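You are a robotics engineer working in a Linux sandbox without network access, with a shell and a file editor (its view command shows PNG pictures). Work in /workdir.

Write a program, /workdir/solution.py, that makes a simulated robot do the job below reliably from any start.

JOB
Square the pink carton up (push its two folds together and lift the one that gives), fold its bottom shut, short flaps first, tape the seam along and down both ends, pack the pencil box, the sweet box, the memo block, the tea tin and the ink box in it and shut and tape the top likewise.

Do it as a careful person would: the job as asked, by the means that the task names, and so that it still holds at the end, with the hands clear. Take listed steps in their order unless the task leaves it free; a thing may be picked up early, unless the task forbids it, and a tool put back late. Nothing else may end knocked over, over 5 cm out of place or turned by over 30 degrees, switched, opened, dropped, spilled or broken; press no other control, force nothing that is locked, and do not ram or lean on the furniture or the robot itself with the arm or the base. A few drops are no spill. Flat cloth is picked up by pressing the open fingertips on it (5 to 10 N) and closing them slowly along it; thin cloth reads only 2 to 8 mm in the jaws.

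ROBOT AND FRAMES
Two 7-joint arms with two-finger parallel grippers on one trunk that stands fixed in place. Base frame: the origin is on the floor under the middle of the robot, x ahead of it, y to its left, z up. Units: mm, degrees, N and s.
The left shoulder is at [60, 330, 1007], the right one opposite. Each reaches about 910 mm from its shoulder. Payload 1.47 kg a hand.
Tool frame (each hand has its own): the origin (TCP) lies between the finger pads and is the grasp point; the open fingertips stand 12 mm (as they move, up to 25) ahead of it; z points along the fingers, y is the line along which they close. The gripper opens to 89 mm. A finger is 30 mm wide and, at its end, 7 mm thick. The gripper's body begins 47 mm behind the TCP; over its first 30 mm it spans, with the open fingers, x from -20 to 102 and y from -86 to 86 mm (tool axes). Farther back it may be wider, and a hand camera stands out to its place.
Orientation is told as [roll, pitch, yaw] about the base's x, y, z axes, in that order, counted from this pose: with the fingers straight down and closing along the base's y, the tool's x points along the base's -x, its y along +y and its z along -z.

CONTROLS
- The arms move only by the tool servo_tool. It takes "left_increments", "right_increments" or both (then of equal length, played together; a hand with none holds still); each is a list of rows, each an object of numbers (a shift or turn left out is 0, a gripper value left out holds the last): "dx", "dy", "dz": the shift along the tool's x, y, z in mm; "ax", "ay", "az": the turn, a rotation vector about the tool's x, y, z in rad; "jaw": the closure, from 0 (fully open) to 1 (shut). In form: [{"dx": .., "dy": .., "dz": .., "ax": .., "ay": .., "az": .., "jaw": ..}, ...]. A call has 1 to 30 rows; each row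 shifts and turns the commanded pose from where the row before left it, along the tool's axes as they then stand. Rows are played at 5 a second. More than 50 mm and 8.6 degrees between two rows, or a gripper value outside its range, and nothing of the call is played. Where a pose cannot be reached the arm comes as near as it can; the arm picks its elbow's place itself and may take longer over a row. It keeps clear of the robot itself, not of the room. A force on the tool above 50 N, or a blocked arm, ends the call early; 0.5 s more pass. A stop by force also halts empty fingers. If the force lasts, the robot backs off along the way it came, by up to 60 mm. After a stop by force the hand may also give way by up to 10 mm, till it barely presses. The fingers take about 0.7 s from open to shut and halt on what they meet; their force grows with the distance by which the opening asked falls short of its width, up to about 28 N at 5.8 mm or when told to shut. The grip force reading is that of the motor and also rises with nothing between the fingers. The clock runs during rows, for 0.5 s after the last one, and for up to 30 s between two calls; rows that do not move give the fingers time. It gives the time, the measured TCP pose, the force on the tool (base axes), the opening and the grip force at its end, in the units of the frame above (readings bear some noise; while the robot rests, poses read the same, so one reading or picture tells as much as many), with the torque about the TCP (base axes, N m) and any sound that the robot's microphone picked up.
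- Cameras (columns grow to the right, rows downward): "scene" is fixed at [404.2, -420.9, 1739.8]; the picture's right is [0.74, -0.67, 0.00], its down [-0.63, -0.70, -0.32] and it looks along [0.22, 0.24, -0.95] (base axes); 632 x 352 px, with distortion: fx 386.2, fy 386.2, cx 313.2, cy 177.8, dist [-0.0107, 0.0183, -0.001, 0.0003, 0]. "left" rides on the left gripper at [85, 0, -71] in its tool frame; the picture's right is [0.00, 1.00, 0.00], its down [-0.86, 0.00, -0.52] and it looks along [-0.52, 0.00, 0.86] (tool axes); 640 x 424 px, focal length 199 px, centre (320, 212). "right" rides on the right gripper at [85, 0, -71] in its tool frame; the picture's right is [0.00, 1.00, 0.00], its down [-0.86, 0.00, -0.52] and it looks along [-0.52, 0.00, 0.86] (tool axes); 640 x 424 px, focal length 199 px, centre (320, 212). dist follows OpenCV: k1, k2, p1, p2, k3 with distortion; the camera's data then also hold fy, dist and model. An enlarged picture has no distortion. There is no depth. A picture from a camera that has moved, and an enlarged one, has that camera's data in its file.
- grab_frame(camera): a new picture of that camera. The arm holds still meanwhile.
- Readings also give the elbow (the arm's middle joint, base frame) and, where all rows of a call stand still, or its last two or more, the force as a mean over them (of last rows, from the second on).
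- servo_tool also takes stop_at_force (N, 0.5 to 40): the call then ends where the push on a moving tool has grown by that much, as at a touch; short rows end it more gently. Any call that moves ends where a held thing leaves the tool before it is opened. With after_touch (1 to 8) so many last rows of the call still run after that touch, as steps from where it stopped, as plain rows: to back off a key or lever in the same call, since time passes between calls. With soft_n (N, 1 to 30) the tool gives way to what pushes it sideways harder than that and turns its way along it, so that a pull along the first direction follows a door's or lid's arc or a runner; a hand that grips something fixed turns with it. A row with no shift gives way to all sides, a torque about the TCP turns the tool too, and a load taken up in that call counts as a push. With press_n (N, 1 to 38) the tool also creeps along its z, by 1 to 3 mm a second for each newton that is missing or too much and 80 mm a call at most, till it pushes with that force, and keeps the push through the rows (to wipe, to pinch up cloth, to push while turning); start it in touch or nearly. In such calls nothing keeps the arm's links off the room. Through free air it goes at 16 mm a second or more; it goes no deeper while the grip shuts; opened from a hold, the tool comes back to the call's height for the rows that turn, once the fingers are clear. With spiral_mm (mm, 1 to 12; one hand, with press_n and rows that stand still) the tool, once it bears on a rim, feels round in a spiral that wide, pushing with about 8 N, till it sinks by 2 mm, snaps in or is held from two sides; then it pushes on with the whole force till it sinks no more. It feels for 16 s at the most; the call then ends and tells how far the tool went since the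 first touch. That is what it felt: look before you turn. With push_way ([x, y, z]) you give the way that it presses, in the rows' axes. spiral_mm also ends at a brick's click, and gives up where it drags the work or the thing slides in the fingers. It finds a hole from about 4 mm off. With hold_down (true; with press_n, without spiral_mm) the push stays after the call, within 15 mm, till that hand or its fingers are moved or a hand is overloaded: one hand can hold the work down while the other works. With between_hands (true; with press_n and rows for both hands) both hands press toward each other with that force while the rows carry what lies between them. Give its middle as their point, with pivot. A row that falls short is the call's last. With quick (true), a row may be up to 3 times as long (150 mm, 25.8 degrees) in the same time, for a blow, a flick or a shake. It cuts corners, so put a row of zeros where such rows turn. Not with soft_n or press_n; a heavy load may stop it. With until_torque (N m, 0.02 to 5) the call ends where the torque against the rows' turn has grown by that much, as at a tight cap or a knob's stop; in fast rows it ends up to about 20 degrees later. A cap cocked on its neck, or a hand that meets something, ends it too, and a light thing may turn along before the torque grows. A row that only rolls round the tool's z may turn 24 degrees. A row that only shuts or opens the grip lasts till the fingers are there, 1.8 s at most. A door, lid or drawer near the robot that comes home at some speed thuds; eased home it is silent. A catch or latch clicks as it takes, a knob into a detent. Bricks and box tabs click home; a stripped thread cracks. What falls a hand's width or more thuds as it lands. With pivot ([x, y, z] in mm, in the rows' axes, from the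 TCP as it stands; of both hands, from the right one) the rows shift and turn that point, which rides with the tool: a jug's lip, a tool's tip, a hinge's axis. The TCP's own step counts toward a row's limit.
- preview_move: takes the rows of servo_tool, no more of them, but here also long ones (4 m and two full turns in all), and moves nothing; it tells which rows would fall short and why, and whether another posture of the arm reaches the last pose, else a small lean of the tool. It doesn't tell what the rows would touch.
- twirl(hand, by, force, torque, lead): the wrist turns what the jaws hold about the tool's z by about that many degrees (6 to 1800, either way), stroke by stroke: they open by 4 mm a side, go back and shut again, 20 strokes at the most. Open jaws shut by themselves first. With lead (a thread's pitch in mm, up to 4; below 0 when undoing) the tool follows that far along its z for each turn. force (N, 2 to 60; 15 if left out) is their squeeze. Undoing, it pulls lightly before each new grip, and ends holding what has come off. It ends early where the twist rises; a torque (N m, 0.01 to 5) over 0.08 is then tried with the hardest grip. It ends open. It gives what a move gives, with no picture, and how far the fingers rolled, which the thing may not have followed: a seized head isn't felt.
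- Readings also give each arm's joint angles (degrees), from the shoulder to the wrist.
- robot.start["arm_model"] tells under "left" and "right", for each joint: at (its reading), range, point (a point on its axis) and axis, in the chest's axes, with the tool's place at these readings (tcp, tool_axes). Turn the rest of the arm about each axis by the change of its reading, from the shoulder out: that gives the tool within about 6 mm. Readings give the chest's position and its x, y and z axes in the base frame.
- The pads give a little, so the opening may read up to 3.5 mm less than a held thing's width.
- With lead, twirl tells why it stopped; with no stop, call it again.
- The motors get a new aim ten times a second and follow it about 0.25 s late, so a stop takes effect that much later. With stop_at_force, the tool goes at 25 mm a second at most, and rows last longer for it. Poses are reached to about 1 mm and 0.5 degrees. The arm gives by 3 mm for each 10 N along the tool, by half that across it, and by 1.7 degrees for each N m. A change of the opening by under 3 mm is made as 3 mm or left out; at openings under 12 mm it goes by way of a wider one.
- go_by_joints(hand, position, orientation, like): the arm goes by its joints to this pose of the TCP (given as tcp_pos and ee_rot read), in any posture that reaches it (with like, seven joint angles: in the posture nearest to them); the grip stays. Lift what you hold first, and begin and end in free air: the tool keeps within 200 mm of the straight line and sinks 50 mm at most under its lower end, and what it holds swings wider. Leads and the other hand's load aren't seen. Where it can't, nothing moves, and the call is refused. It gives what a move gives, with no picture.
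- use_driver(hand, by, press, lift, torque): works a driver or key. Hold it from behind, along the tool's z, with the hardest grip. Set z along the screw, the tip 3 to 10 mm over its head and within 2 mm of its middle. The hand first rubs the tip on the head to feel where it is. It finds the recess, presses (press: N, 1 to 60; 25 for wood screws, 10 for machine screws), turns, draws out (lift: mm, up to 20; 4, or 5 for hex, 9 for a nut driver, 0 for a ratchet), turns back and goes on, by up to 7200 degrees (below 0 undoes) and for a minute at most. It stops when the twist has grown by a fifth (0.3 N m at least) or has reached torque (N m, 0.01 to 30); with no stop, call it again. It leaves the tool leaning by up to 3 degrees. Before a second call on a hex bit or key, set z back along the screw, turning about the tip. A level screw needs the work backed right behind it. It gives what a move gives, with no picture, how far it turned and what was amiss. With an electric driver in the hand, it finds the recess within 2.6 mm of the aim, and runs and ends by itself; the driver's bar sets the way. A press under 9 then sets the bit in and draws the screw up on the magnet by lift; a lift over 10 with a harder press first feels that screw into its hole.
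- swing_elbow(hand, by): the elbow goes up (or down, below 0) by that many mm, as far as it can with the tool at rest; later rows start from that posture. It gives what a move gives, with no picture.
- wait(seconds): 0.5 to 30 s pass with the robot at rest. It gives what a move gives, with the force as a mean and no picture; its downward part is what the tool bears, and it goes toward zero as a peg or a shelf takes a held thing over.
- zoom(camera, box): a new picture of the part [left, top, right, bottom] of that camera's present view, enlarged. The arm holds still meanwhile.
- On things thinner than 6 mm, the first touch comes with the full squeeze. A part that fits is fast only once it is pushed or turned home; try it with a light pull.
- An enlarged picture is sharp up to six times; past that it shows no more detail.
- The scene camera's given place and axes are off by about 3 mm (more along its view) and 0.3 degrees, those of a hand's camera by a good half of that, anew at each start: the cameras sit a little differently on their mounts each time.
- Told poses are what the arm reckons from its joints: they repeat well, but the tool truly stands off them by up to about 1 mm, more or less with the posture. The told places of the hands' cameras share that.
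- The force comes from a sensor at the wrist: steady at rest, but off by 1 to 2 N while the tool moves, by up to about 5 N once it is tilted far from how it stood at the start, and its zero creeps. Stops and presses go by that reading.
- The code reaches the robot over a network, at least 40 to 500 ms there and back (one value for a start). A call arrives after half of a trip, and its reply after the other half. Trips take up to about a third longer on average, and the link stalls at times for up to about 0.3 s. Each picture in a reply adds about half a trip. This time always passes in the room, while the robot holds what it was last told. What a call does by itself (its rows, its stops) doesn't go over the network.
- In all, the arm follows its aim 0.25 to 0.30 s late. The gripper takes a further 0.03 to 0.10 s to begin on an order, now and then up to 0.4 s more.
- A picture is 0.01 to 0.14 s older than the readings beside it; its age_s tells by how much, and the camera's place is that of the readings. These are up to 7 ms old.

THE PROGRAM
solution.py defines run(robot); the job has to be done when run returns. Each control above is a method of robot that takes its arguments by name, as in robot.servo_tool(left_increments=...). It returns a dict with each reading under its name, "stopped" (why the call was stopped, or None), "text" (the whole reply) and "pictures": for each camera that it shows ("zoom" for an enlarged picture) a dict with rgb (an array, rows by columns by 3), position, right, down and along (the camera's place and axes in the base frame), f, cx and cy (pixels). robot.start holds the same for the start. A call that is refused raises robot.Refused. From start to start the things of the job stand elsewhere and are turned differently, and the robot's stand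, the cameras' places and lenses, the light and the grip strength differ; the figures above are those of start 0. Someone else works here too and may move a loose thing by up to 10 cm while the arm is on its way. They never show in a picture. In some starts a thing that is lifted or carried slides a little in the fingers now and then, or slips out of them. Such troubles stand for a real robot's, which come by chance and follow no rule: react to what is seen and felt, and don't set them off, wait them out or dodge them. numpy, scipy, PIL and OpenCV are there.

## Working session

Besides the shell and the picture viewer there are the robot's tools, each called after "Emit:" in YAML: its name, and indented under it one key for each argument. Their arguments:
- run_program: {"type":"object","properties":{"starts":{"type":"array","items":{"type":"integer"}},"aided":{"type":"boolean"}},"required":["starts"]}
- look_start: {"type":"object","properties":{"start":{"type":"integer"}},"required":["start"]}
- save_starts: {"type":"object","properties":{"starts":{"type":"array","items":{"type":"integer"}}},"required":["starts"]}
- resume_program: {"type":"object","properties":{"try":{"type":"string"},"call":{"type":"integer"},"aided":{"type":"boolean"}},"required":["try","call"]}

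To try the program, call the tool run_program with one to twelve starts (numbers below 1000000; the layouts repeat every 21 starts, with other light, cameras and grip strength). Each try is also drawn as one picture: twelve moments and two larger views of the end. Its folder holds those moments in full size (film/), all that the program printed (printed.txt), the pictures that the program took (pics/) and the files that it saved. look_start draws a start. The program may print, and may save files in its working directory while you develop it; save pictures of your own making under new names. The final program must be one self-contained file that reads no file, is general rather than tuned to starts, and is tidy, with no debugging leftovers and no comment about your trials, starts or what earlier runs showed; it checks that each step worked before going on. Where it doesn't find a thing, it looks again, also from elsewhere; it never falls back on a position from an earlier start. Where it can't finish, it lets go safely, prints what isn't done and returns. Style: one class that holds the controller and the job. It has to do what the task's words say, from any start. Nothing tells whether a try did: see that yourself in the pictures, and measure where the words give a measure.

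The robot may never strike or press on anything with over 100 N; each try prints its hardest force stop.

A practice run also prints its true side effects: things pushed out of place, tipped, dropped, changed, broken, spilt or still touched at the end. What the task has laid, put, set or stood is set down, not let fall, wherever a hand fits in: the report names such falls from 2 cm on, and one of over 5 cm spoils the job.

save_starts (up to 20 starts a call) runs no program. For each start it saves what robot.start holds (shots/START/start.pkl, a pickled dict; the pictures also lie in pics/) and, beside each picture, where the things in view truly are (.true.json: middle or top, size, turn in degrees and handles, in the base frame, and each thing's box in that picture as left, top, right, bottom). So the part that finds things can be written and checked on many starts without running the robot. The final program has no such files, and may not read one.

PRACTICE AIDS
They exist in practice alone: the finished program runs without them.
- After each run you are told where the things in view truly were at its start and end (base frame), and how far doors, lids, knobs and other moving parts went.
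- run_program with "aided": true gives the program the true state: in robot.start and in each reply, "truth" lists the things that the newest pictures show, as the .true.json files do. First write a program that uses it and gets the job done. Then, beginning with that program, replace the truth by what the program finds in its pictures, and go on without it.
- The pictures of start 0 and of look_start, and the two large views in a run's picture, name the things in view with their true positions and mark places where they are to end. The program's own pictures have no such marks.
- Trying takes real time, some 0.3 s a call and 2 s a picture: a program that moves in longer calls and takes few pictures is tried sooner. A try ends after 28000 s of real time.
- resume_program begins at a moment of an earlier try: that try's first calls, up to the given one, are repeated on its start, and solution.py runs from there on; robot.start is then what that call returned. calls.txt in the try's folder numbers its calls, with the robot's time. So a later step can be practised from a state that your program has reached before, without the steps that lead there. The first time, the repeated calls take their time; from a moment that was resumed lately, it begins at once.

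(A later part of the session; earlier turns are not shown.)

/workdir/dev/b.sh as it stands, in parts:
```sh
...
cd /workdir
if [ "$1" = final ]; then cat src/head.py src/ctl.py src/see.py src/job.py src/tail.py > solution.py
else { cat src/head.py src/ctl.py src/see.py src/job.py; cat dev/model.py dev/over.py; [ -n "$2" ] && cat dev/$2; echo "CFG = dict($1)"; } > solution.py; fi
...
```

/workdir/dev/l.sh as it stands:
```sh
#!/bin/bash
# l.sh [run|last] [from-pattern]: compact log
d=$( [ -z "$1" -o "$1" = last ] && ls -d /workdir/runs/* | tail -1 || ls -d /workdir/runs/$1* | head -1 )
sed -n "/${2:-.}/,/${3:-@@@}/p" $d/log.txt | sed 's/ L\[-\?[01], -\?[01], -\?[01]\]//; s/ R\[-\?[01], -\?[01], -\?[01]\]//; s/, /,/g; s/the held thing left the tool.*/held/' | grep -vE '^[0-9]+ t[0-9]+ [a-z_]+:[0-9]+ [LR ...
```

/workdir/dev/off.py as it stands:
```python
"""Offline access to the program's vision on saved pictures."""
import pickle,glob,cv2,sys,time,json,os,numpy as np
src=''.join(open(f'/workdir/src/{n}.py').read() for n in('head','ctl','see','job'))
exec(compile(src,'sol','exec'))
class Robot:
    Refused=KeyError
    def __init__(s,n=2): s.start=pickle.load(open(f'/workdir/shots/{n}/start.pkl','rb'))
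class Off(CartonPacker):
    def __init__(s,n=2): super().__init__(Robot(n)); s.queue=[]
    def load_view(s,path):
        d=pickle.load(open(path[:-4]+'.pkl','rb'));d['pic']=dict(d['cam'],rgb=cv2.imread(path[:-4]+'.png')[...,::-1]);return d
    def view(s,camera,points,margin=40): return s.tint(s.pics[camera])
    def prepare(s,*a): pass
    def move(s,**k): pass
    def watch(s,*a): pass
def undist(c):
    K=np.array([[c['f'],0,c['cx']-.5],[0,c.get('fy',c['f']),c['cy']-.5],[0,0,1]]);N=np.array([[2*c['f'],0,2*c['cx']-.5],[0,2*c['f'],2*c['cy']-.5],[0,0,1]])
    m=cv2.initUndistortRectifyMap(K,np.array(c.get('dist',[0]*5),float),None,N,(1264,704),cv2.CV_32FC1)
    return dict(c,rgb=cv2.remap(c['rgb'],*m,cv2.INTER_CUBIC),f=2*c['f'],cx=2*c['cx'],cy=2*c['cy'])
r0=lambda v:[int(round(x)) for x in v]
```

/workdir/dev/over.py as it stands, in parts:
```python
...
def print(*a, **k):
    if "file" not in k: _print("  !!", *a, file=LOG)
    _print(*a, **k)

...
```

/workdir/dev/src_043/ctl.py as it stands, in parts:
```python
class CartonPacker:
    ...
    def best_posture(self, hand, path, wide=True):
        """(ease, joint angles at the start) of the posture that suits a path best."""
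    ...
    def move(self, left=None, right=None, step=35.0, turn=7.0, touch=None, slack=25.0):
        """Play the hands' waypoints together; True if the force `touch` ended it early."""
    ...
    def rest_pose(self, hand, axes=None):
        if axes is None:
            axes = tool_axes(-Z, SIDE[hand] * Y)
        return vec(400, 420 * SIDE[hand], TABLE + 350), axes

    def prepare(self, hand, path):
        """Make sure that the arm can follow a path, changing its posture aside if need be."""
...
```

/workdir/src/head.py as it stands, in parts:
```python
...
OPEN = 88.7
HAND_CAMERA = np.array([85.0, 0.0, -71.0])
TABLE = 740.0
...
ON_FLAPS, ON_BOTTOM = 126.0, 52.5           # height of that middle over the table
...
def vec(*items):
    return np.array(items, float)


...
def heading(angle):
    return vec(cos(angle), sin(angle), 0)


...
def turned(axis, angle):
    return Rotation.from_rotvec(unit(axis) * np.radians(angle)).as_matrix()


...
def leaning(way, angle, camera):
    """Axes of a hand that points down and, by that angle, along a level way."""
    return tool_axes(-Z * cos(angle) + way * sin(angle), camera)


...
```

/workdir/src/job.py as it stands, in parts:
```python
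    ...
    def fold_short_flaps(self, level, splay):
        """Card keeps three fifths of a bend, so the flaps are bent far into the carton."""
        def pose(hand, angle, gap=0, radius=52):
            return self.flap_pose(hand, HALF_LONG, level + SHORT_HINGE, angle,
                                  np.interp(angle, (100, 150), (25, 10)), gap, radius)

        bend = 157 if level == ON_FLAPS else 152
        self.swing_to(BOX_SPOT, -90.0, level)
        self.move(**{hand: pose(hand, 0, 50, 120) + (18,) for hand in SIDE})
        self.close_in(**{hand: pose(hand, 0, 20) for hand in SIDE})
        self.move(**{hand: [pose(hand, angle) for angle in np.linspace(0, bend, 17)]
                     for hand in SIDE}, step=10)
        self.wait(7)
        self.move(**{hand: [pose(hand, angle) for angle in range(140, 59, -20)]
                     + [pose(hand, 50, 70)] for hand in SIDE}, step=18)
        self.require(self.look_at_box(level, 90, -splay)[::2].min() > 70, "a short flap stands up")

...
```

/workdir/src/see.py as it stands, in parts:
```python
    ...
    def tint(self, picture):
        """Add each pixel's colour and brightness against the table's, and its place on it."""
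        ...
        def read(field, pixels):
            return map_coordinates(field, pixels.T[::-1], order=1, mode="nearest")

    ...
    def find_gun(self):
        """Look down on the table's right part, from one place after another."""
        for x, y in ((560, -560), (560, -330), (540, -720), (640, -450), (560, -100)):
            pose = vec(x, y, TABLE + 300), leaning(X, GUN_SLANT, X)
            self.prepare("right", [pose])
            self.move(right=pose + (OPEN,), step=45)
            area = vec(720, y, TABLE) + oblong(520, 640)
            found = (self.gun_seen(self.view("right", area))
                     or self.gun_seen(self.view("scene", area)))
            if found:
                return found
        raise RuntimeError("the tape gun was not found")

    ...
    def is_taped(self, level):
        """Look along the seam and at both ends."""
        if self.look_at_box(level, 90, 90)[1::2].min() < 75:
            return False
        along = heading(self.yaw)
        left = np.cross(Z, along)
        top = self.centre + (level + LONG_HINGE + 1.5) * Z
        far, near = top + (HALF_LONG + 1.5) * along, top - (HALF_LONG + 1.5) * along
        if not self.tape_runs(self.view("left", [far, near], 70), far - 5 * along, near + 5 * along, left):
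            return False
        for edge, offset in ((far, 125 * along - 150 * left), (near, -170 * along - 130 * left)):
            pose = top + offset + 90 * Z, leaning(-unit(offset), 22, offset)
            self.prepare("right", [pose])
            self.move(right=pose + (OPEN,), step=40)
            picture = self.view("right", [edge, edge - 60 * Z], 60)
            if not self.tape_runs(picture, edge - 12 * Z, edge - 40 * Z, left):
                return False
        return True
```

```bash
cd /workdir && ls runs/045_start12/ | grep -i taped; cat dev/mont.py | head -30
```

```text
v059_is_taped_l.pkl
v059_is_taped_l.png
v060_is_taped_r.pkl
v060_is_taped_r.png
v061_is_taped_r.pkl
v061_is_taped_r.png
v135_is_taped_l.pkl
v135_is_taped_l.png
v136_is_taped_r.pkl
v136_is_taped_r.png
v137_is_taped_r.pkl
v137_is_taped_r.png
v148_is_taped_l.pkl
v148_is_taped_l.png
v149_is_taped_r.pkl
v149_is_taped_r.png
v150_is_taped_r.pkl
v150_is_taped_r.png
import sys,cv2,numpy as np,glob,os
# mont.py rundir cols name...
d=sorted(glob.glob('/workdir/runs/*'))[-1] if sys.argv[1]=='last' else glob.glob('/workdir/runs/'+sys.argv[1]+'*')[0]
cols=int(sys.argv[2]);names=sys.argv[3:]
fs=[]
for n in names:
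    fs+=sorted(glob.glob(f'{d}/{n}.png'))
ims=[]
for f in fs:
    im=cv2.imread(f);h,w=im.shape[:2];k=min(640/w,424/h);im=cv2.resize(im,(int(w*k),int(h*k)),interpolation=cv2.INTER_AREA)
    cv2.putText(im,os.path.basename(f)[:-4],(5,18),0,.6,(0,0,0),3);cv2.putText(im,os.path.basename(f)[:-4],(5,18),0,.6,(0,255,255),1);ims.append(im)
if not ims: cv2.imwrite("/workdir/m.png",np.zeros((8,8,3),np.uint8));sys.exit()
H=max(i.shape[0] for i in ims)
ims=[cv2.copyMakeBorder(i,0,H-i.shape[0],0,640-i.shape[1],0) for i in ims]
while len(ims)%cols: ims.append(np.zeros_like(ims[0]))
g=np.vstack([np.hstack(ims[i:i+cols]) for i in range(0,len(ims),cols)])
k=min(1,float(os.environ.get('W',1500))/g.shape[1]);g=cv2.resize(g,None,fx=k,fy=k,interpolation=cv2.INTER_AREA)
cv2.imwrite('/workdir/m.png',g);print(d,len(fs))
```

```bash
cd /workdir && W=1300 python3 dev/mont.py 045_start12 3 'v059*' 'v060*' 'v061*' 'v148*' 'v149*' 'v150*'
```

```text
/workdir/runs/045_start12 6
```

View /workdir/m.png

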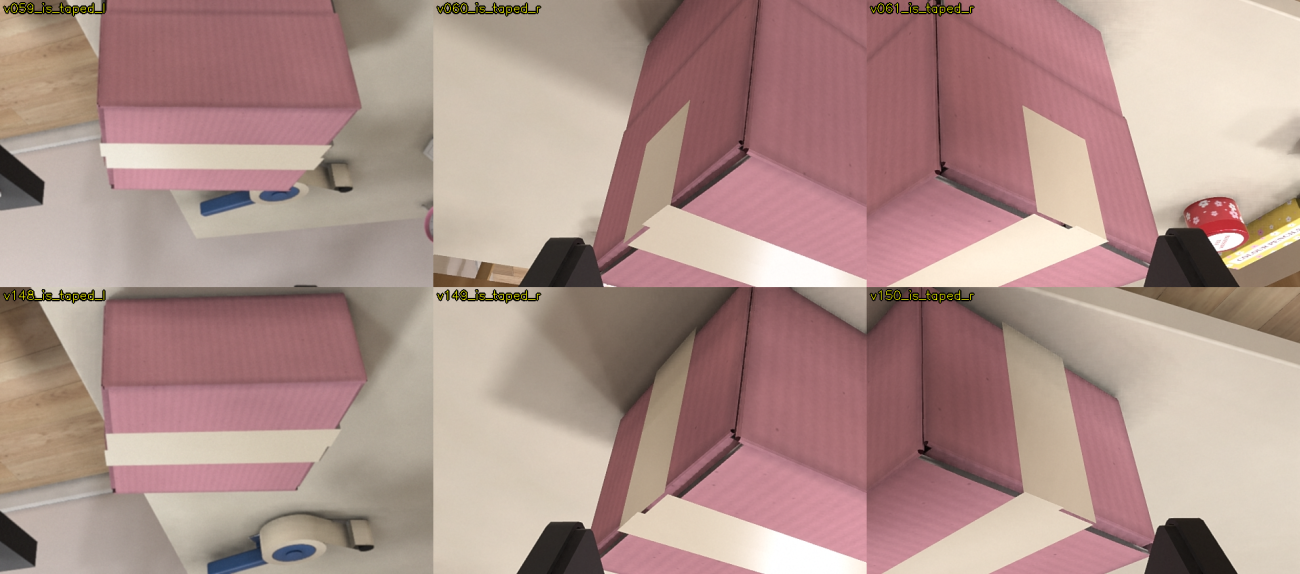

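```bash
cd /workdir && cat > dev/t_look.py <<'EOF'
exec(open('/workdir/dev/off.py').read())
o=Off(22)
for level in (ON_FLAPS,ON_BOTTOM):
  for c,yaw in (((634,-46),-17),((650,-35),-9),((655,-48),-15),((615,-65),-22)):
    along=heading(yaw);left=np.cross(Z,along);top=vec(*c,TABLE)+(level+52.5)*Z
    out=[]
    for a,l,h,lean,cam in ((100,110,50,0,-25),(95,110,50,0,-20),(90,110,45,0,-15),(100,110,50,-8,-25),(-170,130,90,22,-143),(-140,120,60,10,-150)):
        offset=a*along-l*left; way=heading(yaw+cam)
        pose=top+offset+h*Z, leaning(-way,lean,way)
        camera=pose[0]+pose[1]@HAND_CAMERA-top
        out.append((round(o.best_posture('right',[o.rest_pose('right',pose[1]),pose])[0]),round(camera@along)))
    print(level,c,out)
EOF
python3 dev/t_look.py; W=170 dev/l.sh 048_start20 'STAGE 1' 'STAGE 2' | grep -B8 -A6 "missed" | head -50
```

```text
126.0 (634, -46) [(64, 177), (64, 175), (64, 172), (63, 167), (50, -254), (42, -223)]
126.0 (650, -35) [(-102, 177), (45, 175), (62, 172), (63, 167), (55, -254), (46, -223)]
126.0 (655, -48) [(64, 177), (64, 175), (64, 172), (63, 167), (51, -254), (43, -223)]
126.0 (615, -65) [(64, 177), (64, 175), (64, 172), (63, 167), (43, -254), (44, -223)]
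52.5 (634, -46) [(64, 177), (64, 175), (64, 172), (63, 167), (48, -254), (41, -223)]
52.5 (650, -35) [(64, 177), (64, 175), (64, 172), (63, 167), (55, -254), (47, -223)]
52.5 (655, -48) [(64, 177), (64, 175), (64, 172), (63, 167), (49, -254), (44, -223)]
52.5 (615, -65) [(64, 177), (64, 175), (64, 172), (63, 167), (42, -254), (42, -223)]
  > v007_survey_goods_s edge 450.0 pen[843,98]56 e[-1,0]-0 swe[694,216]14 e[0,1]-0 mem[563,177]64 e[1,2]-2 tea[624,82]39 e[-1,2]-0 ink[844,203]164 e[-1,0]-2
  > v008_sight_good_l mem[562,175]66 e[0,0]-0 
32 t54 lower:1055 L w52/89 STOP row 13 (left hand): 
  > v009_sight_good_l tea[624,80]76 e[-1,0]0 
41 t72 lower:1055 L w53/89 STOP row 13 (left hand): 
  > v010_sight_good_l swe[694,215]14 e[0,0]0 
  at clear_table:1146 park:1128 pick:1050
  > 11fail front[636,-166,742] yaw-67 tilt0 in[595,-183,818] tube2 B[l0 f0 b0] T[l0 f0 b0] 
  !! Attempt 1 to move the goods aside failed: the sweet box was missed
  > v012_find_flat_s [637,-165] -67 e[1,1]0.2
  > v013_survey_goods_s edge 450.0 pen[843,98]56 e[-1,0]-0 swe[631,268]10 e[0,1]-1 mem[626,405]0 e[-2,1]0 tea[715,320]0 e[-1,0]-0 ink[844,203]164 e[-1,0]-2
  > v014_sight_good_l swe[630,267]11 e[-1,0]-0 
71 t117 lower:1055 L w41/89 STOP row 13 (left hand): 
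  > v015_sight_good_l ink[845,204]75 e[0,1]-1 
83 t144 lower:1055 L w41/89 STOP row 14 (left hand): 
```

```bash
cd /workdir && W=170 dev/l.sh 048_start20 'STAGE 4' 'STAGE 7' | grep -E "^  >|!!|STAGE"
```

```text
== STAGE 4 stand it bottom up after call 149 centre [630,-45] yaw -89
  > v034_look_at_box_r [608,-49] -90 [2,1,-1,2] e[-1,-1]-0.0 B[l0 r-0 f0 b0] T[l0 r-0 f1 b0]  q0.75
== STAGE 5 fold the bottom's short flaps after call 165 centre [608,-49] yaw -90
  > v038_look_at_box_r [610,-50] -89 [66,2,90,1] e[0,-1]0.1 B[l91 r90 f0 b0] T[l0 r-0 f1 b0]  q0.93
  > 39fail front[533,-51,866] yaw-89 tilt90 in[609,-49,911] tube89 B[l91 r90 f0 b0] T[l0 r-0 f1 b0] 
  !! Attempt 1 to fold the bottom's short flaps failed: a short flap stands up
  > v042_look_at_box_r [610,-50] -89 [90,1,90,1] e[0,0]0.1 B[l91 r90 f0 b0] T[l0 r-0 f1 b0]  q0.92
  > v046_look_at_box_r [611,-50] -89 [66,1,90,1] e[1,0]0.4 B[l95 r94 f0 b0] T[l0 r-0 f1 b0]  q0.94
  > 47fail front[533,-51,866] yaw-89 tilt90 in[610,-50,911] tube89 B[l95 r94 f0 b0] T[l0 r-0 f1 b0] 
  !! Attempt 2 to fold the bottom's short flaps failed: a short flap stands up
  > v050_look_at_box_r [610,-50] -89 [90,1,90,1] e[0,-1]0.5 B[l95 r94 f0 b0] T[l0 r-0 f1 b0]  q0.93
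  > v054_look_at_box_r [610,-51] -88 [90,2,90,1] e[0,-1]0.0 B[l95 r95 f0 b0] T[l0 r-0 f1 b0]  q0.95
== STAGE 6 fold the bottom's long flaps after call 231 centre [610,-51] yaw -88
  > v058_look_at_box_r [631,-46] -17 [90,2,90,2] e[3,2]-2.4 B[l95 r95 f1 b0] T[l0 r-0 f-0 b1]  q0.80
  > v062_look_at_box_r [633,-43] -18 [26,66,90,52] e[0,0]-1.3 B[l95 r95 f52 b52] T[l0 r-0 f0 b1]  q0.81
== STAGE 7 tape the bottom after call 253 centre [633,-43] yaw -18
```

```bash
cd /workdir && python3 - <<'EOF'
import re
p='src/see.py';s=open(p).read()
old=s[s.index("        for edge, offset in ((far, 125"):s.index("            self.prepare(\"right\", [pose])\n            self.move(right=pose + (OPEN,), step=40)")]
new='''        for edge, offset, turn, lean in ((far, vec(90, -110, 45), -15, 0),
                                         (near, vec(-170, -130, 90), -143, 22)):
            outward = heading(self.yaw + turn)
            pose = top + turned(Z, self.yaw) @ offset, leaning(-outward, lean, outward)
'''
s=s.replace(old,new);open(p,'w').write(s)
p='src/job.py';s=open(p).read()
s=s.replace('[::2].min() > 70, "a short flap stands up")','[::2].min() > 50, "a short flap stands up")');open(p,'w').write(s)
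EOF
sed -n '/def is_taped/,$p' src/see.py; dev/b.sh ''; cat dev/b.sh
```

```text
    def is_taped(self, level):
        """Look along the seam and at both ends."""
        if self.look_at_box(level, 90, 90)[1::2].min() < 75:
            return False
        along = heading(self.yaw)
        left = np.cross(Z, along)
        top = self.centre + (level + LONG_HINGE + 1.5) * Z
        far, near = top + (HALF_LONG + 1.5) * along, top - (HALF_LONG + 1.5) * along
        if not self.tape_runs(self.view("left", [far, near], 70), far - 5 * along, near + 5 * along, left):
            return False
        for edge, offset, turn, lean in ((far, vec(90, -110, 45), -15, 0),
                                         (near, vec(-170, -130, 90), -143, 22)):
            outward = heading(self.yaw + turn)
            pose = top + turned(Z, self.yaw) @ offset, leaning(-outward, lean, outward)
            self.prepare("right", [pose])
            self.move(right=pose + (OPEN,), step=40)
            picture = self.view("right", [edge, edge - 60 * Z], 60)
            if not self.tape_runs(picture, edge - 12 * Z, edge - 40 * Z, left):
                return False
        return True

#!/bin/bash
# b.sh 'CFG dict'  -> development build;  b.sh final -> final build
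cd /workdir
if [ "$1" = final ]; then cat src/head.py src/ctl.py src/see.py src/job.py src/tail.py > solution.py
else { cat src/head.py src/ctl.py src/see.py src/job.py; cat dev/model.py dev/over.py; [ -n "$2" ] && cat dev/$2; echo "CFG = dict($1)"; } > solution.py; fi
python3 -m py_compile solution.py
```

Emit:
run_program:
  starts: [0,20,22,38,47]
  aided: true

```text
start 0: the program ran to its end; ended at 1138 s after 526 calls; force stops 0; side effects: none; picture: runs/049_start0/film.png
truly, at the start (base frame, mm): pink carton middle [647.0, -247.0, 742.0], turned -104.0 degrees; pencil box middle [791.0, -51.0, 751.0], turned -111.0 degrees; pink carton inside top [604.0, -235.0, 818.0], turned -104.0 degrees; sweet box middle [639.0, 101.0, 753.0], turned 53.0 degrees; memo block middle [803.0, 141.0, 755.0], turned -12.0 degrees; tea tin middle [575.0, -3.0, 759.0], turned 157.0 degrees; ink box middle [678.0, -31.0, 760.0], turned 94.0 degrees; pink carton front bottom flap middle [561.0, -224.0, 742.0], turned to 0.0 degrees (shut 90.0, open 0.0); pink carton left bottom flap middle [573.0, -196.0, 748.0], turned to 0.0 degrees (shut 90.0, open 0.0); pink carton back bottom flap middle [524.0, -370.0, 751.0], turned to 0.0 degrees (shut 90.0, open 0.0); pink carton right bottom flap middle [520.0, -400.0, 744.0], turned to -0.0 degrees (shut 90.0, open 0.0); pink carton left wall middle [655.0, -217.0, 748.0], turned to 2.0 degrees (shut 90.0, open 0.0); pink carton back wall middle [610.0, -392.0, 751.0], turned to 178.0 degrees (shut 90.0, open 0.0); pink carton left top flap middle [737.0, -239.0, 748.0], turned to 0.0 degrees (shut 90.0, open 0.0); pink carton front top flap middle [733.0, -269.0, 742.0], turned to 0.0 degrees (shut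 90.0, open 0.0); pink carton back top flap middle [696.0, -414.0, 751.0], turned to 0.0 degrees (shut 90.0, open 0.0)
truly, at the end (base frame, mm): pink carton middle [596.0, -109.0, 792.0], turned 180.0 degrees; pencil box middle [589.0, -33.0, 758.0], turned 179.0 degrees; pink carton inside top [597.0, -33.0, 748.0], turned 180.0 degrees; sweet box middle [548.0, 307.0, 753.0], turned 0.0 degrees; memo block middle [627.0, 307.0, 755.0], turned 0.0 degrees; tea tin middle [716.0, 222.0, 759.0], turned 139.0 degrees; ink box middle [561.0, 221.0, 760.0], turned 90.0 degrees; pink carton front top flap middle [596.0, -136.0, 871.0], turned to -43.2 degrees (shut 90.0, open 0.0); pink carton back top flap middle [601.0, 71.0, 871.0], turned to -43.5 degrees (shut 90.0, open 0.0); pink carton right top flap middle [492.0, -32.0, 877.0], turned to 0.0 degrees (shut 90.0, open 0.0); pink carton left top flap middle [705.0, -33.0, 877.0], turned to 0.0 degrees (shut 90.0, open 0.0); pink carton back wall middle [601.0, 44.0, 792.0], turned to 88.9 degrees (shut 90.0, open 0.0); pink carton right wall middle [492.0, -32.0, 792.0], turned to 91.1 degrees (shut 90.0, open 0.0); pink carton left wall middle [705.0, -33.0, 792.0], turned to 91.1 degrees (shut 90.0, open 0.0); pink carton front bottom flap middle [597.0, -71.0, 742.0], turned to 90.2 degrees (shut 90.0, open 0.0); pink carton back bottom flap middle [600.0, 6.0, 742.0], turned to 90.3 degrees (shut 90.0, open 0.0)
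truly, parts that move: pink carton front bottom flap turns from 90 (shut) to 0 (open) degrees: 0 at the start, 0 to 90.4 on the way, 90.2 at the end; pink carton left bottom flap turns from 90 (shut) to 0 (open) degrees: 0 at the start, 0 to 152.7 on the way, 90 at the end; pink carton back bottom flap turns from 90 (shut) to 0 (open) degrees: 0 at the start, 0 to 90.4 on the way, 90.3 at the end; pink carton right bottom flap turns from 90 (shut) to 0 (open) degrees: -0 at the start, -0 to 149.9 on the way, 90 at the end; pink carton left wall turns from 90 (shut) to 0 (open) degrees: 2 at the start, 2 to 135 on the way, 91.1 at the end; pink carton back wall turns from 90 (shut) to 0 (open) degrees: 178 at the start, 45 to 178 on the way, 88.9 at the end; pink carton left top flap turns from 90 (shut) to 0 (open) degrees: 0 at the start, 0 to 0 on the way, 0 at the end; pink carton front top flap turns from 90 (shut) to 0 (open) degrees: 0 at the start, -75.7 to 0.6 on the way, -43.2 at the end
Attempt 1 to fold the bottom's short flaps failed: the carton is not where it was seen
Attempt 1 to pack the pencil box failed: the carton is not where it was seen
Attempt 1 to push the pencil box aside failed: the carton is not where it was seen
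Attempt 2 to push the pencil box aside failed: the carton is not where it was seen
Attempt 3 to push the pencil box aside failed: the carton is not where it was seen
Attempt 4 to push the pencil box aside failed: the carton is not where it was seen
Attempt 5 to push the pencil box aside failed: the carton is not where it was seen
Attempt 6 to push the pencil box aside failed: the carton is not where it was seen
Attempt 7 to push the pencil box aside failed: the carton is not where it was seen
Not done: push the pencil box aside; pack the sweet box; push the sweet box aside; pack the memo block; push the memo block aside; pack the tea tin; pack the ink box; fold the top's short flaps; fold the top's long flaps; tape the top

start 20: the program ran to its end; ended at 1361 s after 683 calls; force stops 0; side effects: none; picture: runs/049_start20/film.png
truly, at the start (base frame, mm): pink carton middle [636.0, -166.0, 742.0], turned -67.0 degrees; pencil box middle [844.0, 98.0, 751.0], turned 56.0 degrees; pink carton inside top [595.0, -183.0, 818.0], turned -67.0 degrees; sweet box middle [694.0, 215.0, 753.0], turned 14.0 degrees; memo block middle [562.0, 175.0, 755.0], turned -114.0 degrees; tea tin middle [625.0, 80.0, 759.0], turned 139.0 degrees; ink box middle [845.0, 203.0, 760.0], turned 76.0 degrees; pink carton front bottom flap middle [554.0, -201.0, 742.0], turned to 0.0 degrees (shut 90.0, open 0.0); pink carton back bottom flap middle [613.0, -338.0, 751.0], turned to 0.0 degrees (shut 90.0, open 0.0); pink carton left bottom flap middle [546.0, -171.0, 748.0], turned to 0.0 degrees (shut 90.0, open 0.0); pink carton back wall middle [695.0, -304.0, 751.0], turned to 178.0 degrees (shut 90.0, open 0.0); pink carton left wall middle [624.0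, -138.0, 748.0], turned to 2.0 degrees (shut 90.0, open 0.0); pink carton left top flap middle [702.0, -105.0, 748.0], turned to 0.0 degrees (shut 90.0, open 0.0); pink carton front top flap middle [718.0, -131.0, 742.0], turned to 0.0 degrees (shut 90.0, open 0.0); pink carton back top flap middle [777.0, -269.0, 751.0], turned to 0.0 degrees (shut 90.0, open 0.0); blue tape gun middle [674.0, -552.0, 769.0], turned -13.0 degrees
truly, at the end (base frame, mm): pink carton middle [593.0, -116.0, 792.0], turned 160.0 degrees; memo block middle [703.0, -34.0, 762.0], turned 160.0 degrees; tea tin middle [634.0, -9.0, 762.0], turned 140.0 degrees; pink carton back top flap middle [639.0, -1.0, 866.0], turned to 52.5 degrees (shut 90.0, open 0.0); pink carton front top flap middle [603.0, -87.0, 866.0], turned to 52.6 degrees (shut 90.0, open 0.0); pink carton right top flap middle [556.0, -22.0, 840.0], turned to 89.3 degrees (shut 90.0, open 0.0); pink carton back wall middle [649.0, 27.0, 792.0], turned to 88.6 degrees (shut 90.0, open 0.0); pink carton left top flap middle [686.0, -67.0, 840.0], turned to 88.3 degrees (shut 90.0, open 0.0); pink carton right wall middle [521.0, -7.0, 792.0], turned to 91.4 degrees (shut 90.0, open 0.0); pink carton left wall middle [721.0, -80.0, 792.0], turned to 91.4 degrees (shut 90.0, open 0.0); pink carton back bottom flap middle [636.0, -8.0, 742.0], turned to 90.0 degrees (shut 90.0, open 0.0); pink carton left bottom flap middle [686.0, -67.0, 745.0], turned to 89.7 degrees (shut 90.0, open 0.0)
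truly, parts that move: pink carton front bottom flap turns from 90 (shut) to 0 (open) degrees: 0 at the start, 0 to 90.3 on the way, 90 at the end; pink carton back bottom flap turns from 90 (shut) to 0 (open) degrees: 0 at the start, 0 to 90.3 on the way, 90 at the end; pink carton left bottom flap turns from 90 (shut) to 0 (open) degrees: 0 at the start, 0 to 153.3 on the way, 89.7 at the end; pink carton back wall turns from 90 (shut) to 0 (open) degrees: 178 at the start, 45 to 178 on the way, 88.6 at the end; pink carton left wall turns from 90 (shut) to 0 (open) degrees: 2 at the start, 2 to 135 on the way, 91.4 at the end; pink carton left top flap turns from 90 (shut) to 0 (open) degrees: 0 at the start, 0 to 143.5 on the way, 88.3 at the end; pink carton front top flap turns from 90 (shut) to 0 (open) degrees: 0 at the start, -75.8 to 90.3 on the way, 52.6 at the end; pink carton back top flap turns from 90 (shut) to 0 (open) degrees: 0 at the start, -76 to 90.3 on the way, 52.5 at the end
Attempt 1 to tape the bottom failed: a held thing slipped out
Attempt 1 to tape the top failed: the tape gun has slid
Attempt 2 to tape the top failed: a held thing slipped out
Attempt 3 to tape the top failed: the right arm cannot follow the way
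Attempt 4 to tape the top failed: the right arm cannot follow the way
Attempt 5 to tape the top failed: the right arm cannot follow the way
Attempt 6 to tape the top failed: the right arm cannot follow the way
Attempt 7 to tape the top failed: the right arm cannot follow the way
Not done: tape the top

start 22: the program ran to its end; ended at 982 s after 460 calls; force stops 0; side effects: none; picture: runs/049_start22/film.png
truly, at the start (base frame, mm): pink carton middle [715.0, -222.0, 742.0], turned -104.0 degrees; pencil box middle [791.0, 21.0, 751.0], turned -71.0 degrees; pink carton inside top [671.0, -212.0, 818.0], turned -104.0 degrees; sweet box middle [642.0, 127.0, 753.0], turned 161.0 degrees; memo block middle [680.0, -34.0, 755.0], turned -134.0 degrees; tea tin middle [548.0, -8.0, 759.0], turned 79.0 degrees; ink box middle [731.0, 161.0, 760.0], turned 53.0 degrees; pink carton back bottom flap middle [592.0, -347.0, 751.0], turned to 0.0 degrees (shut 90.0, open 0.0); pink carton front bottom flap middle [628.0, -201.0, 742.0], turned to 0.0 degrees (shut 90.0, open 0.0); pink carton left bottom flap middle [639.0, -173.0, 748.0], turned to 0.0 degrees (shut 90.0, open 0.0); pink carton back wall middle [678.0, -368.0, 751.0], turned to 178.0 degrees (shut 90.0, open 0.0); pink carton left wall middle [722.0, -193.0, 748.0], turned to 2.0 degrees (shut 90.0, open 0.0)
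truly, at the end (base frame, mm): pink carton middle [595.0, -140.0, 792.0], turned -180.0 degrees; pencil box middle [730.0, 353.0, 751.0], turned 0.0 degrees; pink carton inside top [595.0, -63.0, 748.0], turned -180.0 degrees; sweet box middle [550.0, 353.0, 753.0], turned 180.0 degrees; memo block middle [627.0, 354.0, 755.0], turned 180.0 degrees; tea tin middle [717.0, 266.0, 759.0], turned 66.0 degrees; ink box middle [562.0, 268.0, 760.0], turned 90.0 degrees; pink carton front top flap middle [596.0, -164.0, 872.0], turned to -39.9 degrees (shut 90.0, open 0.0); pink carton back top flap middle [599.0, 39.0, 872.0], turned to -41.0 degrees (shut 90.0, open 0.0); pink carton right top flap middle [491.0, -64.0, 877.0], turned to 0.1 degrees (shut 90.0, open 0.0); pink carton left top flap middle [704.0, -62.0, 877.0], turned to -0.0 degrees (shut 90.0, open 0.0); pink carton back wall middle [599.0, 14.0, 792.0], turned to 88.1 degrees (shut 90.0, open 0.0); pink carton right wall middle [491.0, -63.0, 792.0], turned to 91.9 degrees (shut 90.0, open 0.0); pink carton left wall middle [704.0, -62.0, 792.0], turned to 91.9 degrees (shut 90.0, open 0.0); pink carton front bottom flap middle [595.0, -102.0, 742.0], turned to 90.3 degrees (shut 90.0, open 0.0); pink carton back bottom flap middle [600.0, -24.0, 742.0], turned to 90.3 degrees (shut 90.0, open 0.0)
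truly, parts that move: pink carton back bottom flap turns from 90 (shut) to 0 (open) degrees: 0 at the start, 0 to 90.4 on the way, 90.3 at the end; pink carton front bottom flap turns from 90 (shut) to 0 (open) degrees: 0 at the start, 0 to 90.5 on the way, 90.3 at the end; pink carton left bottom flap turns from 90 (shut) to 0 (open) degrees: 0 at the start, 0 to 147.4 on the way, 90 at the end; pink carton back wall turns from 90 (shut) to 0 (open) degrees: 178 at the start, 45 to 178 on the way, 88.1 at the end; pink carton left wall turns from 90 (shut) to 0 (open) degrees: 2 at the start, 2 to 135 on the way, 91.9 at the end; pink carton left top flap turns from 90 (shut) to 0 (open) degrees: 0 at the start, 0 to 0 on the way, -0 at the end; pink carton front top flap turns from 90 (shut) to 0 (open) degrees: 0 at the start, -70.5 to 0.8 on the way, -39.9 at the end; pink carton back top flap turns from 90 (shut) to 0 (open) degrees: 0 at the start, -72.1 to 1 on the way, -41 at the end
Attempt 1 to move the goods aside failed: the memo block was missed
Attempt 1 to bend the long top flaps out failed: a long flap stands up
Attempt 2 to bend the long top flaps out failed: the carton is not where it was seen
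Attempt 3 to bend the long top flaps out failed: the carton is not where it was seen
Attempt 4 to bend the long top flaps out failed: the carton is not where it was seen
Attempt 5 to bend the long top flaps out failed: the carton is not where it was seen
Attempt 6 to bend the long top flaps out failed: the carton is not where it was seen
Attempt 7 to bend the long top flaps out failed: the carton is not where it was seen
Not done: bend the long top flaps out; pack the pencil box; push the pencil box aside; pack the sweet box; push the sweet box aside; pack the memo block; push the memo block aside; pack the tea tin; pack the ink box; fold the top's short flaps; fold the top's long flaps; tape the top

start 38: the program ran to its end; ended at 1356 s after 663 calls; force stops 0; side effects: none; picture: runs/049_start38/film.png
truly, at the start (base frame, mm): pink carton middle [654.0, -162.0, 742.0], turned -93.0 degrees; pencil box middle [747.0, 117.0, 751.0], turned -172.0 degrees; pink carton inside top [610.0, -160.0, 818.0], turned -93.0 degrees; sweet box middle [617.0, 95.0, 753.0], turned 87.0 degrees; memo block middle [735.0, 35.0, 755.0], turned 48.0 degrees; tea tin middle [539.0, -7.0, 759.0], turned 4.0 degrees; ink box middle [650.0, 185.0, 760.0], turned 94.0 degrees; pink carton back bottom flap middle [558.0, -307.0, 751.0], turned to 0.0 degrees (shut 90.0, open 0.0); pink carton front bottom flap middle [566.0, -157.0, 742.0], turned to 0.0 degrees (shut 90.0, open 0.0); pink carton left bottom flap middle [571.0, -128.0, 748.0], turned to 0.0 degrees (shut 90.0, open 0.0); pink carton back wall middle [647.0, -311.0, 751.0], turned to 178.0 degrees (shut 90.0, open 0.0); pink carton left wall middle [656.0, -132.0, 748.0], turned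 to 2.0 degrees (shut 90.0, open 0.0)
truly, at the end (base frame, mm): pink carton middle [611.0, -127.0, 792.0], turned 165.0 degrees; pink carton back top flap middle [643.0, -15.0, 843.0], turned to 90.3 degrees (shut 90.0, open 0.0); pink carton front top flap middle [621.0, -90.0, 843.0], turned to 90.3 degrees (shut 90.0, open 0.0); pink carton right top flap middle [566.0, -35.0, 839.0], turned to 90.0 degrees (shut 90.0, open 0.0); pink carton back wall middle [653.0, 21.0, 792.0], turned to 89.5 degrees (shut 90.0, open 0.0); pink carton left top flap middle [699.0, -70.0, 839.0], turned to 90.0 degrees (shut 90.0, open 0.0); pink carton right wall middle [529.0, -25.0, 792.0], turned to 90.5 degrees (shut 90.0, open 0.0); pink carton left wall middle [735.0, -80.0, 792.0], turned to 90.5 degrees (shut 90.0, open 0.0); blue tape gun middle [735.0, -502.0, 769.0], turned -20.0 degrees
truly, parts that move: pink carton back bottom flap turns from 90 (shut) to 0 (open) degrees: 0 at the start, 0 to 90.3 on the way, 90 at the end; pink carton front bottom flap turns from 90 (shut) to 0 (open) degrees: 0 at the start, 0 to 90.4 on the way, 90 at the end; pink carton left bottom flap turns from 90 (shut) to 0 (open) degrees: 0 at the start, 0 to 156 on the way, 89.7 at the end; pink carton back wall turns from 90 (shut) to 0 (open) degrees: 178 at the start, 45 to 178 on the way, 89.5 at the end; pink carton left wall turns from 90 (shut) to 0 (open) degrees: 2 at the start, 2 to 135 on the way, 90.5 at the end; pink carton back top flap turns from 90 (shut) to 0 (open) degrees: 0 at the start, -67.8 to 90.3 on the way, 90.3 at the end; pink carton left top flap turns from 90 (shut) to 0 (open) degrees: 0 at the start, 0 to 143.5 on the way, 90 at the end; pink carton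 front top flap turns from 90 (shut) to 0 (open) degrees: 0 at the start, -71.4 to 90.3 on the way, 90.3 at the end
Attempt 1 to move the goods aside failed: the memo block was missed
Attempt 1 to pack the memo block failed: a held thing slipped out
Attempt 1 to pack the tea tin failed: a held thing slipped out

start 47: the program ran to its end; ended at 1421 s after 670 calls; force stops 0; side effects: none; picture: runs/049_start47/film.png
truly, at the start (base frame, mm): pencil box middle [823.0, 70.0, 751.0], turned -22.0 degrees; pink carton inside top [619.0, -125.0, 818.0], turned -98.0 degrees; sweet box middle [894.0, 170.0, 753.0], turned -131.0 degrees; memo block middle [646.0, 22.0, 755.0], turned -178.0 degrees; tea tin middle [589.0, 110.0, 759.0], turned 145.0 degrees; ink box middle [687.0, 217.0, 760.0], turned 55.0 degrees; pink carton back bottom flap middle [554.0, -268.0, 751.0], turned to 0.0 degrees (shut 90.0, open 0.0); pink carton right bottom flap middle [553.0, -298.0, 744.0], turned to -0.0 degrees (shut 90.0, open 0.0); pink carton front bottom flap middle [575.0, -119.0, 742.0], turned to 0.0 degrees (shut 90.0, open 0.0); pink carton left bottom flap middle [583.0, -90.0, 748.0], turned to 0.0 degrees (shut 90.0, open 0.0); pink carton back wall middle [641.0, -280.0, 751.0], turned to 178.0 degrees (shut 90.0, open 0.0); pink carton right wall middle [637.0, -310.0, 744.0], turned to 2.0 degrees (shut 90.0, open 0.0); pink carton left wall middle [667.0, -102.0, 748.0], turned to 2.0 degrees (shut 90.0, open 0.0); pink carton back top flap middle [729.0, -293.0, 751.0], turned to 0.0 degrees (shut 90.0, open 0.0); pink carton right top flap middle [721.0, -322.0, 744.0], turned to -0.0 degrees (shut 90.0, open 0.0)
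truly, at the end (base frame, mm): pink carton middle [612.0, -122.0, 792.0], turned 165.0 degrees; pink carton back top flap middle [646.0, -12.0, 843.0], turned to 90.3 degrees (shut 90.0, open 0.0); pink carton front top flap middle [622.0, -85.0, 843.0], turned to 90.3 degrees (shut 90.0, open 0.0); pink carton right top flap middle [568.0, -31.0, 839.0], turned to 90.0 degrees (shut 90.0, open 0.0); pink carton back wall middle [656.0, 25.0, 792.0], turned to 88.9 degrees (shut 90.0, open 0.0); pink carton left top flap middle [700.0, -66.0, 839.0], turned to 90.0 degrees (shut 90.0, open 0.0); pink carton right wall middle [531.0, -20.0, 792.0], turned to 91.1 degrees (shut 90.0, open 0.0); pink carton left wall middle [737.0, -77.0, 792.0], turned to 91.1 degrees (shut 90.0, open 0.0); pink carton front bottom flap middle [622.0, -85.0, 742.0], turned to 90.0 degrees (shut 90.0, open 0.0); blue tape gun middle [679.0, -539.0, 769.0], turned 10.0 degrees
truly, parts that move: pink carton back bottom flap turns from 90 (shut) to 0 (open) degrees: 0 at the start, 0 to 90.4 on the way, 90 at the end; pink carton right bottom flap turns from 90 (shut) to 0 (open) degrees: -0 at the start, -0 to 155 on the way, 89.7 at the end; pink carton front bottom flap turns from 90 (shut) to 0 (open) degrees: 0 at the start, 0 to 90.4 on the way, 90 at the end; pink carton left bottom flap turns from 90 (shut) to 0 (open) degrees: 0 at the start, 0 to 151.9 on the way, 89.7 at the end; pink carton back wall turns from 90 (shut) to 0 (open) degrees: 178 at the start, 45 to 178 on the way, 88.9 at the end; pink carton right wall turns from 90 (shut) to 0 (open) degrees: 2 at the start, 2 to 135 on the way, 91.1 at the end; pink carton left wall turns from 90 (shut) to 0 (open) degrees: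 2 at the start, 2 to 135 on the way, 91.1 at the end; pink carton back top flap turns from 90 (shut) to 0 (open) degrees: 0 at the start, -75.7 to 90.3 on the way, 90.3 at the end
Attempt 1 to move the goods aside failed: the ink box was missed
Attempt 2 to move the goods aside failed: a held thing slipped out
Attempt 1 to square the carton up failed: it found no way there; nothing moved
Attempt 1 to pack the tea tin failed: a held thing slipped out
```

```bash
cd /workdir && W=170 dev/l.sh 049_start0 'STAGE 11' 'Attempt 3 to push' | grep -v "back_off\|let_go" | head -50; W=170 dev/l.sh 049_start0 'STAGE 5' 'Attempt 1' | grep -v "back_off\|let_go" | head
```

```text
== STAGE 11 pack the pencil box after call 349 centre [598,-33] yaw -2
  > v076_sight_good_l pen[728,307]0 e[-1,0]0 
  > v077_still_there_s MOVED front[596,-109,792] yaw180 tilt90 in[597,-33,748] tube91 B[l90 r90 f90 b90] T[l0 r0 f-43 b-44] 
  at pack:1625
  > 78fail front[596,-109,792] yaw180 tilt90 in[597,-33,748] tube91 B[l90 r90 f90 b90] T[l0 r0 f-43 b-44] 
  !! Attempt 1 to pack the pencil box failed: the carton is not where it was seen
370 t853 lower:1057 L w39/88 STOP row 10 (left hand): 
  > v081_look_at_box_r [598,-33] -1 [0,-46,0,-38] e[2,-1]-1.5 B[l90 r90 f90 b90] T[l0 r0 f-43 b-44]  q0.94
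  > v082_survey_goods_s edge 352.0 pen[728,307]0 e[-2,0]0 swe[548,307]0 e[0,0]0 mem[626,307]0 e[-1,0]0 tea[715,222]0 e[-1,0]0 ink[560,222]0 e[-1,1]0
  > v083_sight_good_l pen[729,307]1 e[-1,0]1 
392 t899 lower:1057 L w39/88 STOP row 3 (left hand): 
== STAGE 12 push the pencil box aside after call 394 centre [598,-33] yaw -1
  > v085_still_there_s MOVED front[596,-109,792] yaw180 tilt90 in[597,-33,748] tube91 B[l90 r90 f90 b90] T[l0 r0 f-43 b-44] 
  at push_aside:1649 take_flap:1335 close_in:1155
  > 86fail front[596,-109,792] yaw180 tilt90 in[597,-33,748] tube91 B[l90 r90 f90 b90] T[l0 r0 f-43 b-44] 
  !! Attempt 1 to push the pencil box aside failed: the carton is not where it was seen
  > v089_look_at_box_r [598,-33] -2 [0,-43,0,-43] e[2,-1]-1.5 B[l90 r90 f90 b90] T[l0 r0 f-43 b-44]  q0.94
    in: pen[-9,0,18]1
  > v090_still_there_s MOVED front[596,-109,792] yaw180 tilt90 in[597,-33,748] tube91 B[l90 r90 f90 b90] T[l0 r0 f-43 b-44] 
  at push_aside:1649 take_flap:1335 close_in:1155
  > 91fail front[596,-109,792] yaw180 tilt90 in[597,-33,748] tube91 B[l90 r90 f90 b90] T[l0 r0 f-43 b-44] 
  !! Attempt 2 to push the pencil box aside failed: the carton is not where it was seen
  > v094_look_at_box_r [598,-33] -2 [0,-46,0,-38] e[2,-1]-1.5 B[l90 r90 f90 b90] T[l0 r0 f-43 b-44]  q0.93
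    in: pen[-9,0,18]1
  > v095_still_there_s MOVED front[596,-109,792] yaw180 tilt90 in[597,-33,748] tube91 B[l90 r90 f90 b90] T[l0 r0 f-43 b-44] 
  at push_aside:1649 take_flap:1335 close_in:1155
  > 96fail front[596,-109,792] yaw180 tilt90 in[597,-33,748] tube91 B[l90 r90 f90 b90] T[l0 r0 f-43 b-44] 
  !! Attempt 3 to push the pencil box aside failed: the carton is not where it was seen
== STAGE 5 fold the bottom's short flaps after call 162 centre [609,-48] yaw -89
  > v034_still_there_s MOVED front[532,-48,866] yaw-90 tilt90 in[609,-48,911] tube90 B[l0 r0 f-0 b0] T[l0 r-0 f0 b0] 
  at fold_short_flaps:1366 close_in:1155
  > 35fail front[532,-48,866] yaw-90 tilt90 in[609,-48,911] tube90 B[l0 r0 f-0 b0] T[l0 r-0 f0 b0] 
  !! Attempt 1 to fold the bottom's short flaps failed: the carton is not where it was seen
```

```bash
cd /workdir && W=170 dev/l.sh 049_start22 'STAGE 9' 'Attempt 3' | grep -v "back_off\|let_go" | head -50
```

```text
== STAGE 9 stand it upright after call 299 centre [608,-48] yaw 1
301 t686 prepare:418 l L[-3,1,1] w89/89
302 t689 prepare:417 R L[-2,1,0] w89/89
303 t693 prepare:418 r L[-2,1,0] w89/89
304 t697 roll_over:1273 LR L[-2,1,0] w53/53
305 t702 close_in:1154 LR L[-3,1,0] w53/53
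307 t704 roll_over:1276 LR L[-2,10,2] R[-2,-9,1] w54/54
308 t711 roll_over:1279 LR L[0,10,-1] R[-3,-9,1] w54/54
309 t712 roll_over:1279 LR L[0,10,-1] R[-2,-9,2] w54/54
310 t714 roll_over:1281 LR L[-3,0,0] w53/53
311 t716 roll_over:1282 LR L[-2,0,0] w53/53
312 t722 watch:803 LR L[-2,0,0] w89/89
  > v067_look_at_box_r [600,-32] 0 [2,50,0,2] e[5,-1]-1.6 B[l90 r93 f90 b90] T[l0 r0 f0 b1]  q0.70
== STAGE 10 bend the long top flaps out after call 315 centre [600,-32] yaw 0
319 t733 splay_long_flaps:1400 LR L[-1,0,4] R[-1,0,7] w44/45
320 t740 splay_long_flaps:1402 w L[-1,0,3] R[0,0,6] w44/45
322 t745 watch:803 LR L[-2,0,0] w89/89
  > v071_look_at_box_r [598,-63] -1 [2,58,0,-38] e[3,0]-0.8 B[l90 r91 f90 b90] T[l-0 r0 f-40 b-41]  q0.74
  at splay_long_flaps:1405
  > 72fail front[595,-140,792] yaw-180 tilt90 in[595,-63,748] tube92 B[l90 r91 f90 b90] T[l-0 r0 f-40 b-41] 
  !! Attempt 1 to bend the long top flaps out failed: a long flap stands up
340 t767 watch:803 LR L[-2,1,0] w89/89
  > v075_look_at_box_r [598,-63] -1 [1,58,0,-39] e[3,0]-1.3 B[l90 r91 f90 b90] T[l-0 r0 f-40 b-41]  q0.80
  > v076_still_there_s MOVED front[595,-140,792] yaw-180 tilt90 in[595,-63,748] tube92 B[l90 r91 f90 b90] T[l-0 r0 f-40 b-41] 
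  at splay_long_flaps:1397 swing_to:1350 take_flap:1335 close_in:1155
  > 77fail front[595,-140,792] yaw-180 tilt90 in[595,-63,748] tube92 B[l90 r91 f90 b90] T[l-0 r0 f-40 b-41] 
  !! Attempt 2 to bend the long top flaps out failed: the carton is not where it was seen
362 t804 watch:803 LR L[-2,1,0] w89/89
  > v080_look_at_box_r [599,-63] -1 [2,58,0,-38] e[4,0]-1.0 B[l90 r91 f90 b90] T[l-0 r0 f-40 b-41]  q0.76
  > v081_still_there_s MOVED front[595,-140,792] yaw-180 tilt90 in[595,-63,748] tube92 B[l90 r91 f90 b90] T[l-0 r0 f-40 b-41] 
  at splay_long_flaps:1397 swing_to:1350 take_flap:1335 close_in:1155
  > 82fail front[595,-140,792] yaw-180 tilt90 in[595,-63,748] tube92 B[l90 r91 f90 b90] T[l-0 r0 f-40 b-41] 
  !! Attempt 3 to bend the long top flaps out failed: the carton is not where it was seen
```

```bash
cd /workdir && cat dev/mk.py; python3 dev/mk.py carton 049_start0/v034 049_start0/v085 049_start22/v076 049_start22/v069 049_start22/v070 049_start22/v071
```

```text
# mk.py COLOURNAME RUN/vNNN ... : picture with the colour mask's outline
exec(open('/workdir/dev/off.py').read())
ims=[]
name=next(n for n in [*COLOURS,'carton','sweet box'] if n.startswith(sys.argv[1]))
for path in sys.argv[2:]:
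    f=glob.glob(f'/workdir/runs/{path}*.png')[0]
    d=Off(); v=d.load_view(f); d.table_edge=v['edge']; p=d.tint(v['pic'])
    im=p['rgb'][...,::-1].copy(); m=d.coloured(p,name)
    cv2.drawContours(im,d.blobs(m,3,5),-1,(0,255,0),1)
    H=int(os.environ.get('H',330)); ims.append(cv2.resize(im,(int(im.shape[1]*H/im.shape[0]),H),interpolation=cv2.INTER_AREA))
cv2.imwrite('/workdir/m.png',np.hstack(ims))
```

View /workdir/m.png

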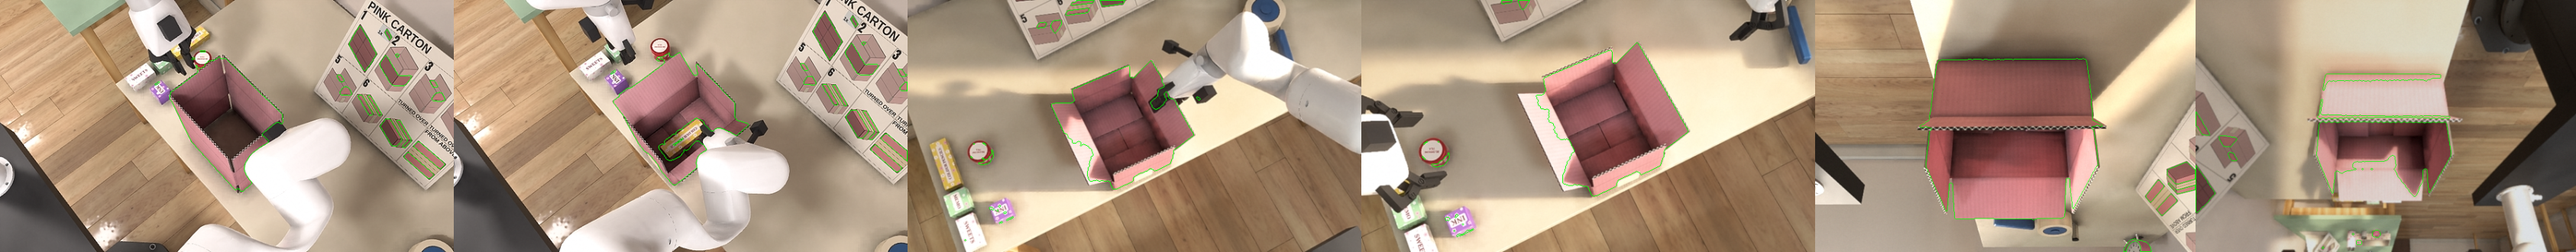

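```bash
cd /workdir && H=430 python3 dev/mk.py carton 049_start0/v085 049_start22/v069 049_start22/v071; python3 - <<'EOF'
exec(open('/workdir/dev/off.py').read())
def probe(path,pts):
    f=glob.glob(f'/workdir/runs/{path}*.png')[0]
    d=Off(); v=d.load_view(f); d.table_edge=v['edge']; p=d.tint(v['pic'])
    h,w=p['colour'].shape; print(path,w,h)
    for x,y in pts:
        X_,Y_=int(x*w),int(y*h); print('  ',(x,y),p['rgb'][Y_-2:Y_+3,X_-2:X_+3].mean(axis=(0,1)).round(),np.round(p['colour'][Y_,X_],3),round(float(p['light'][Y_,X_]),2))
probe('049_start22/v069',[(.39,.45),(.41,.6),(.43,.68),(.44,.45),(.7,.7),(.8,.5),(.25,.5),(.3,.85),(.6,.42)])
probe('049_start22/v071',[(.5,.36),(.5,.41),(.5,.75),(.4,.72),(.62,.73),(.5,.15),(.1,.2),(.2,.6)])
EOF
```

```text
049_start22/v069 632 351
   (0.39, 0.45) [254. 232. 224.] (-0.011+0.108j) 0.36
   (0.41, 0.6) [254. 239. 232.] (-0.039+0.119j) 0.39
   (0.43, 0.68) [251. 236. 229.] (-0.038+0.119j) 0.39
   (0.44, 0.45) [109.  66.  68.] (0.36+0.17j) -0.81
   (0.7, 0.7) [144. 105.  74.] (0.203-0.167j) -0.39
   (0.8, 0.5) [254. 249. 220.] (-0.081+0.026j) 0.44
   (0.25, 0.5) [165. 151. 132.] (-0.013+0.019j) -0.05
   (0.3, 0.85) [255. 240. 209.] (-0.041+0.013j) 0.4
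   (0.6, 0.42) [136.  69.  70.] (0.527+0.155j) -0.78
049_start22/v071 640 424
   (0.5, 0.36) [221. 200. 194.] (-0.009+0.115j) 0.07
   (0.5, 0.41) [221. 202. 196.] (-0.017+0.115j) 0.08
   (0.5, 0.75) [221. 205. 201.] (-0.033+0.125j) 0.1
   (0.4, 0.72) [221. 191. 184.] (0.035+0.108j) 0.03
   (0.62, 0.73) [131.  68.  68.] (0.512+0.153j) -0.94
   (0.5, 0.15) [221. 215. 192.] (-0.073+0.038j) 0.14
   (0.1, 0.2) [155. 140. 119.] (0.001-0.003j) -0.27
   (0.2, 0.6) [147. 134. 115.] (-0.014+0.001j) -0.31
```

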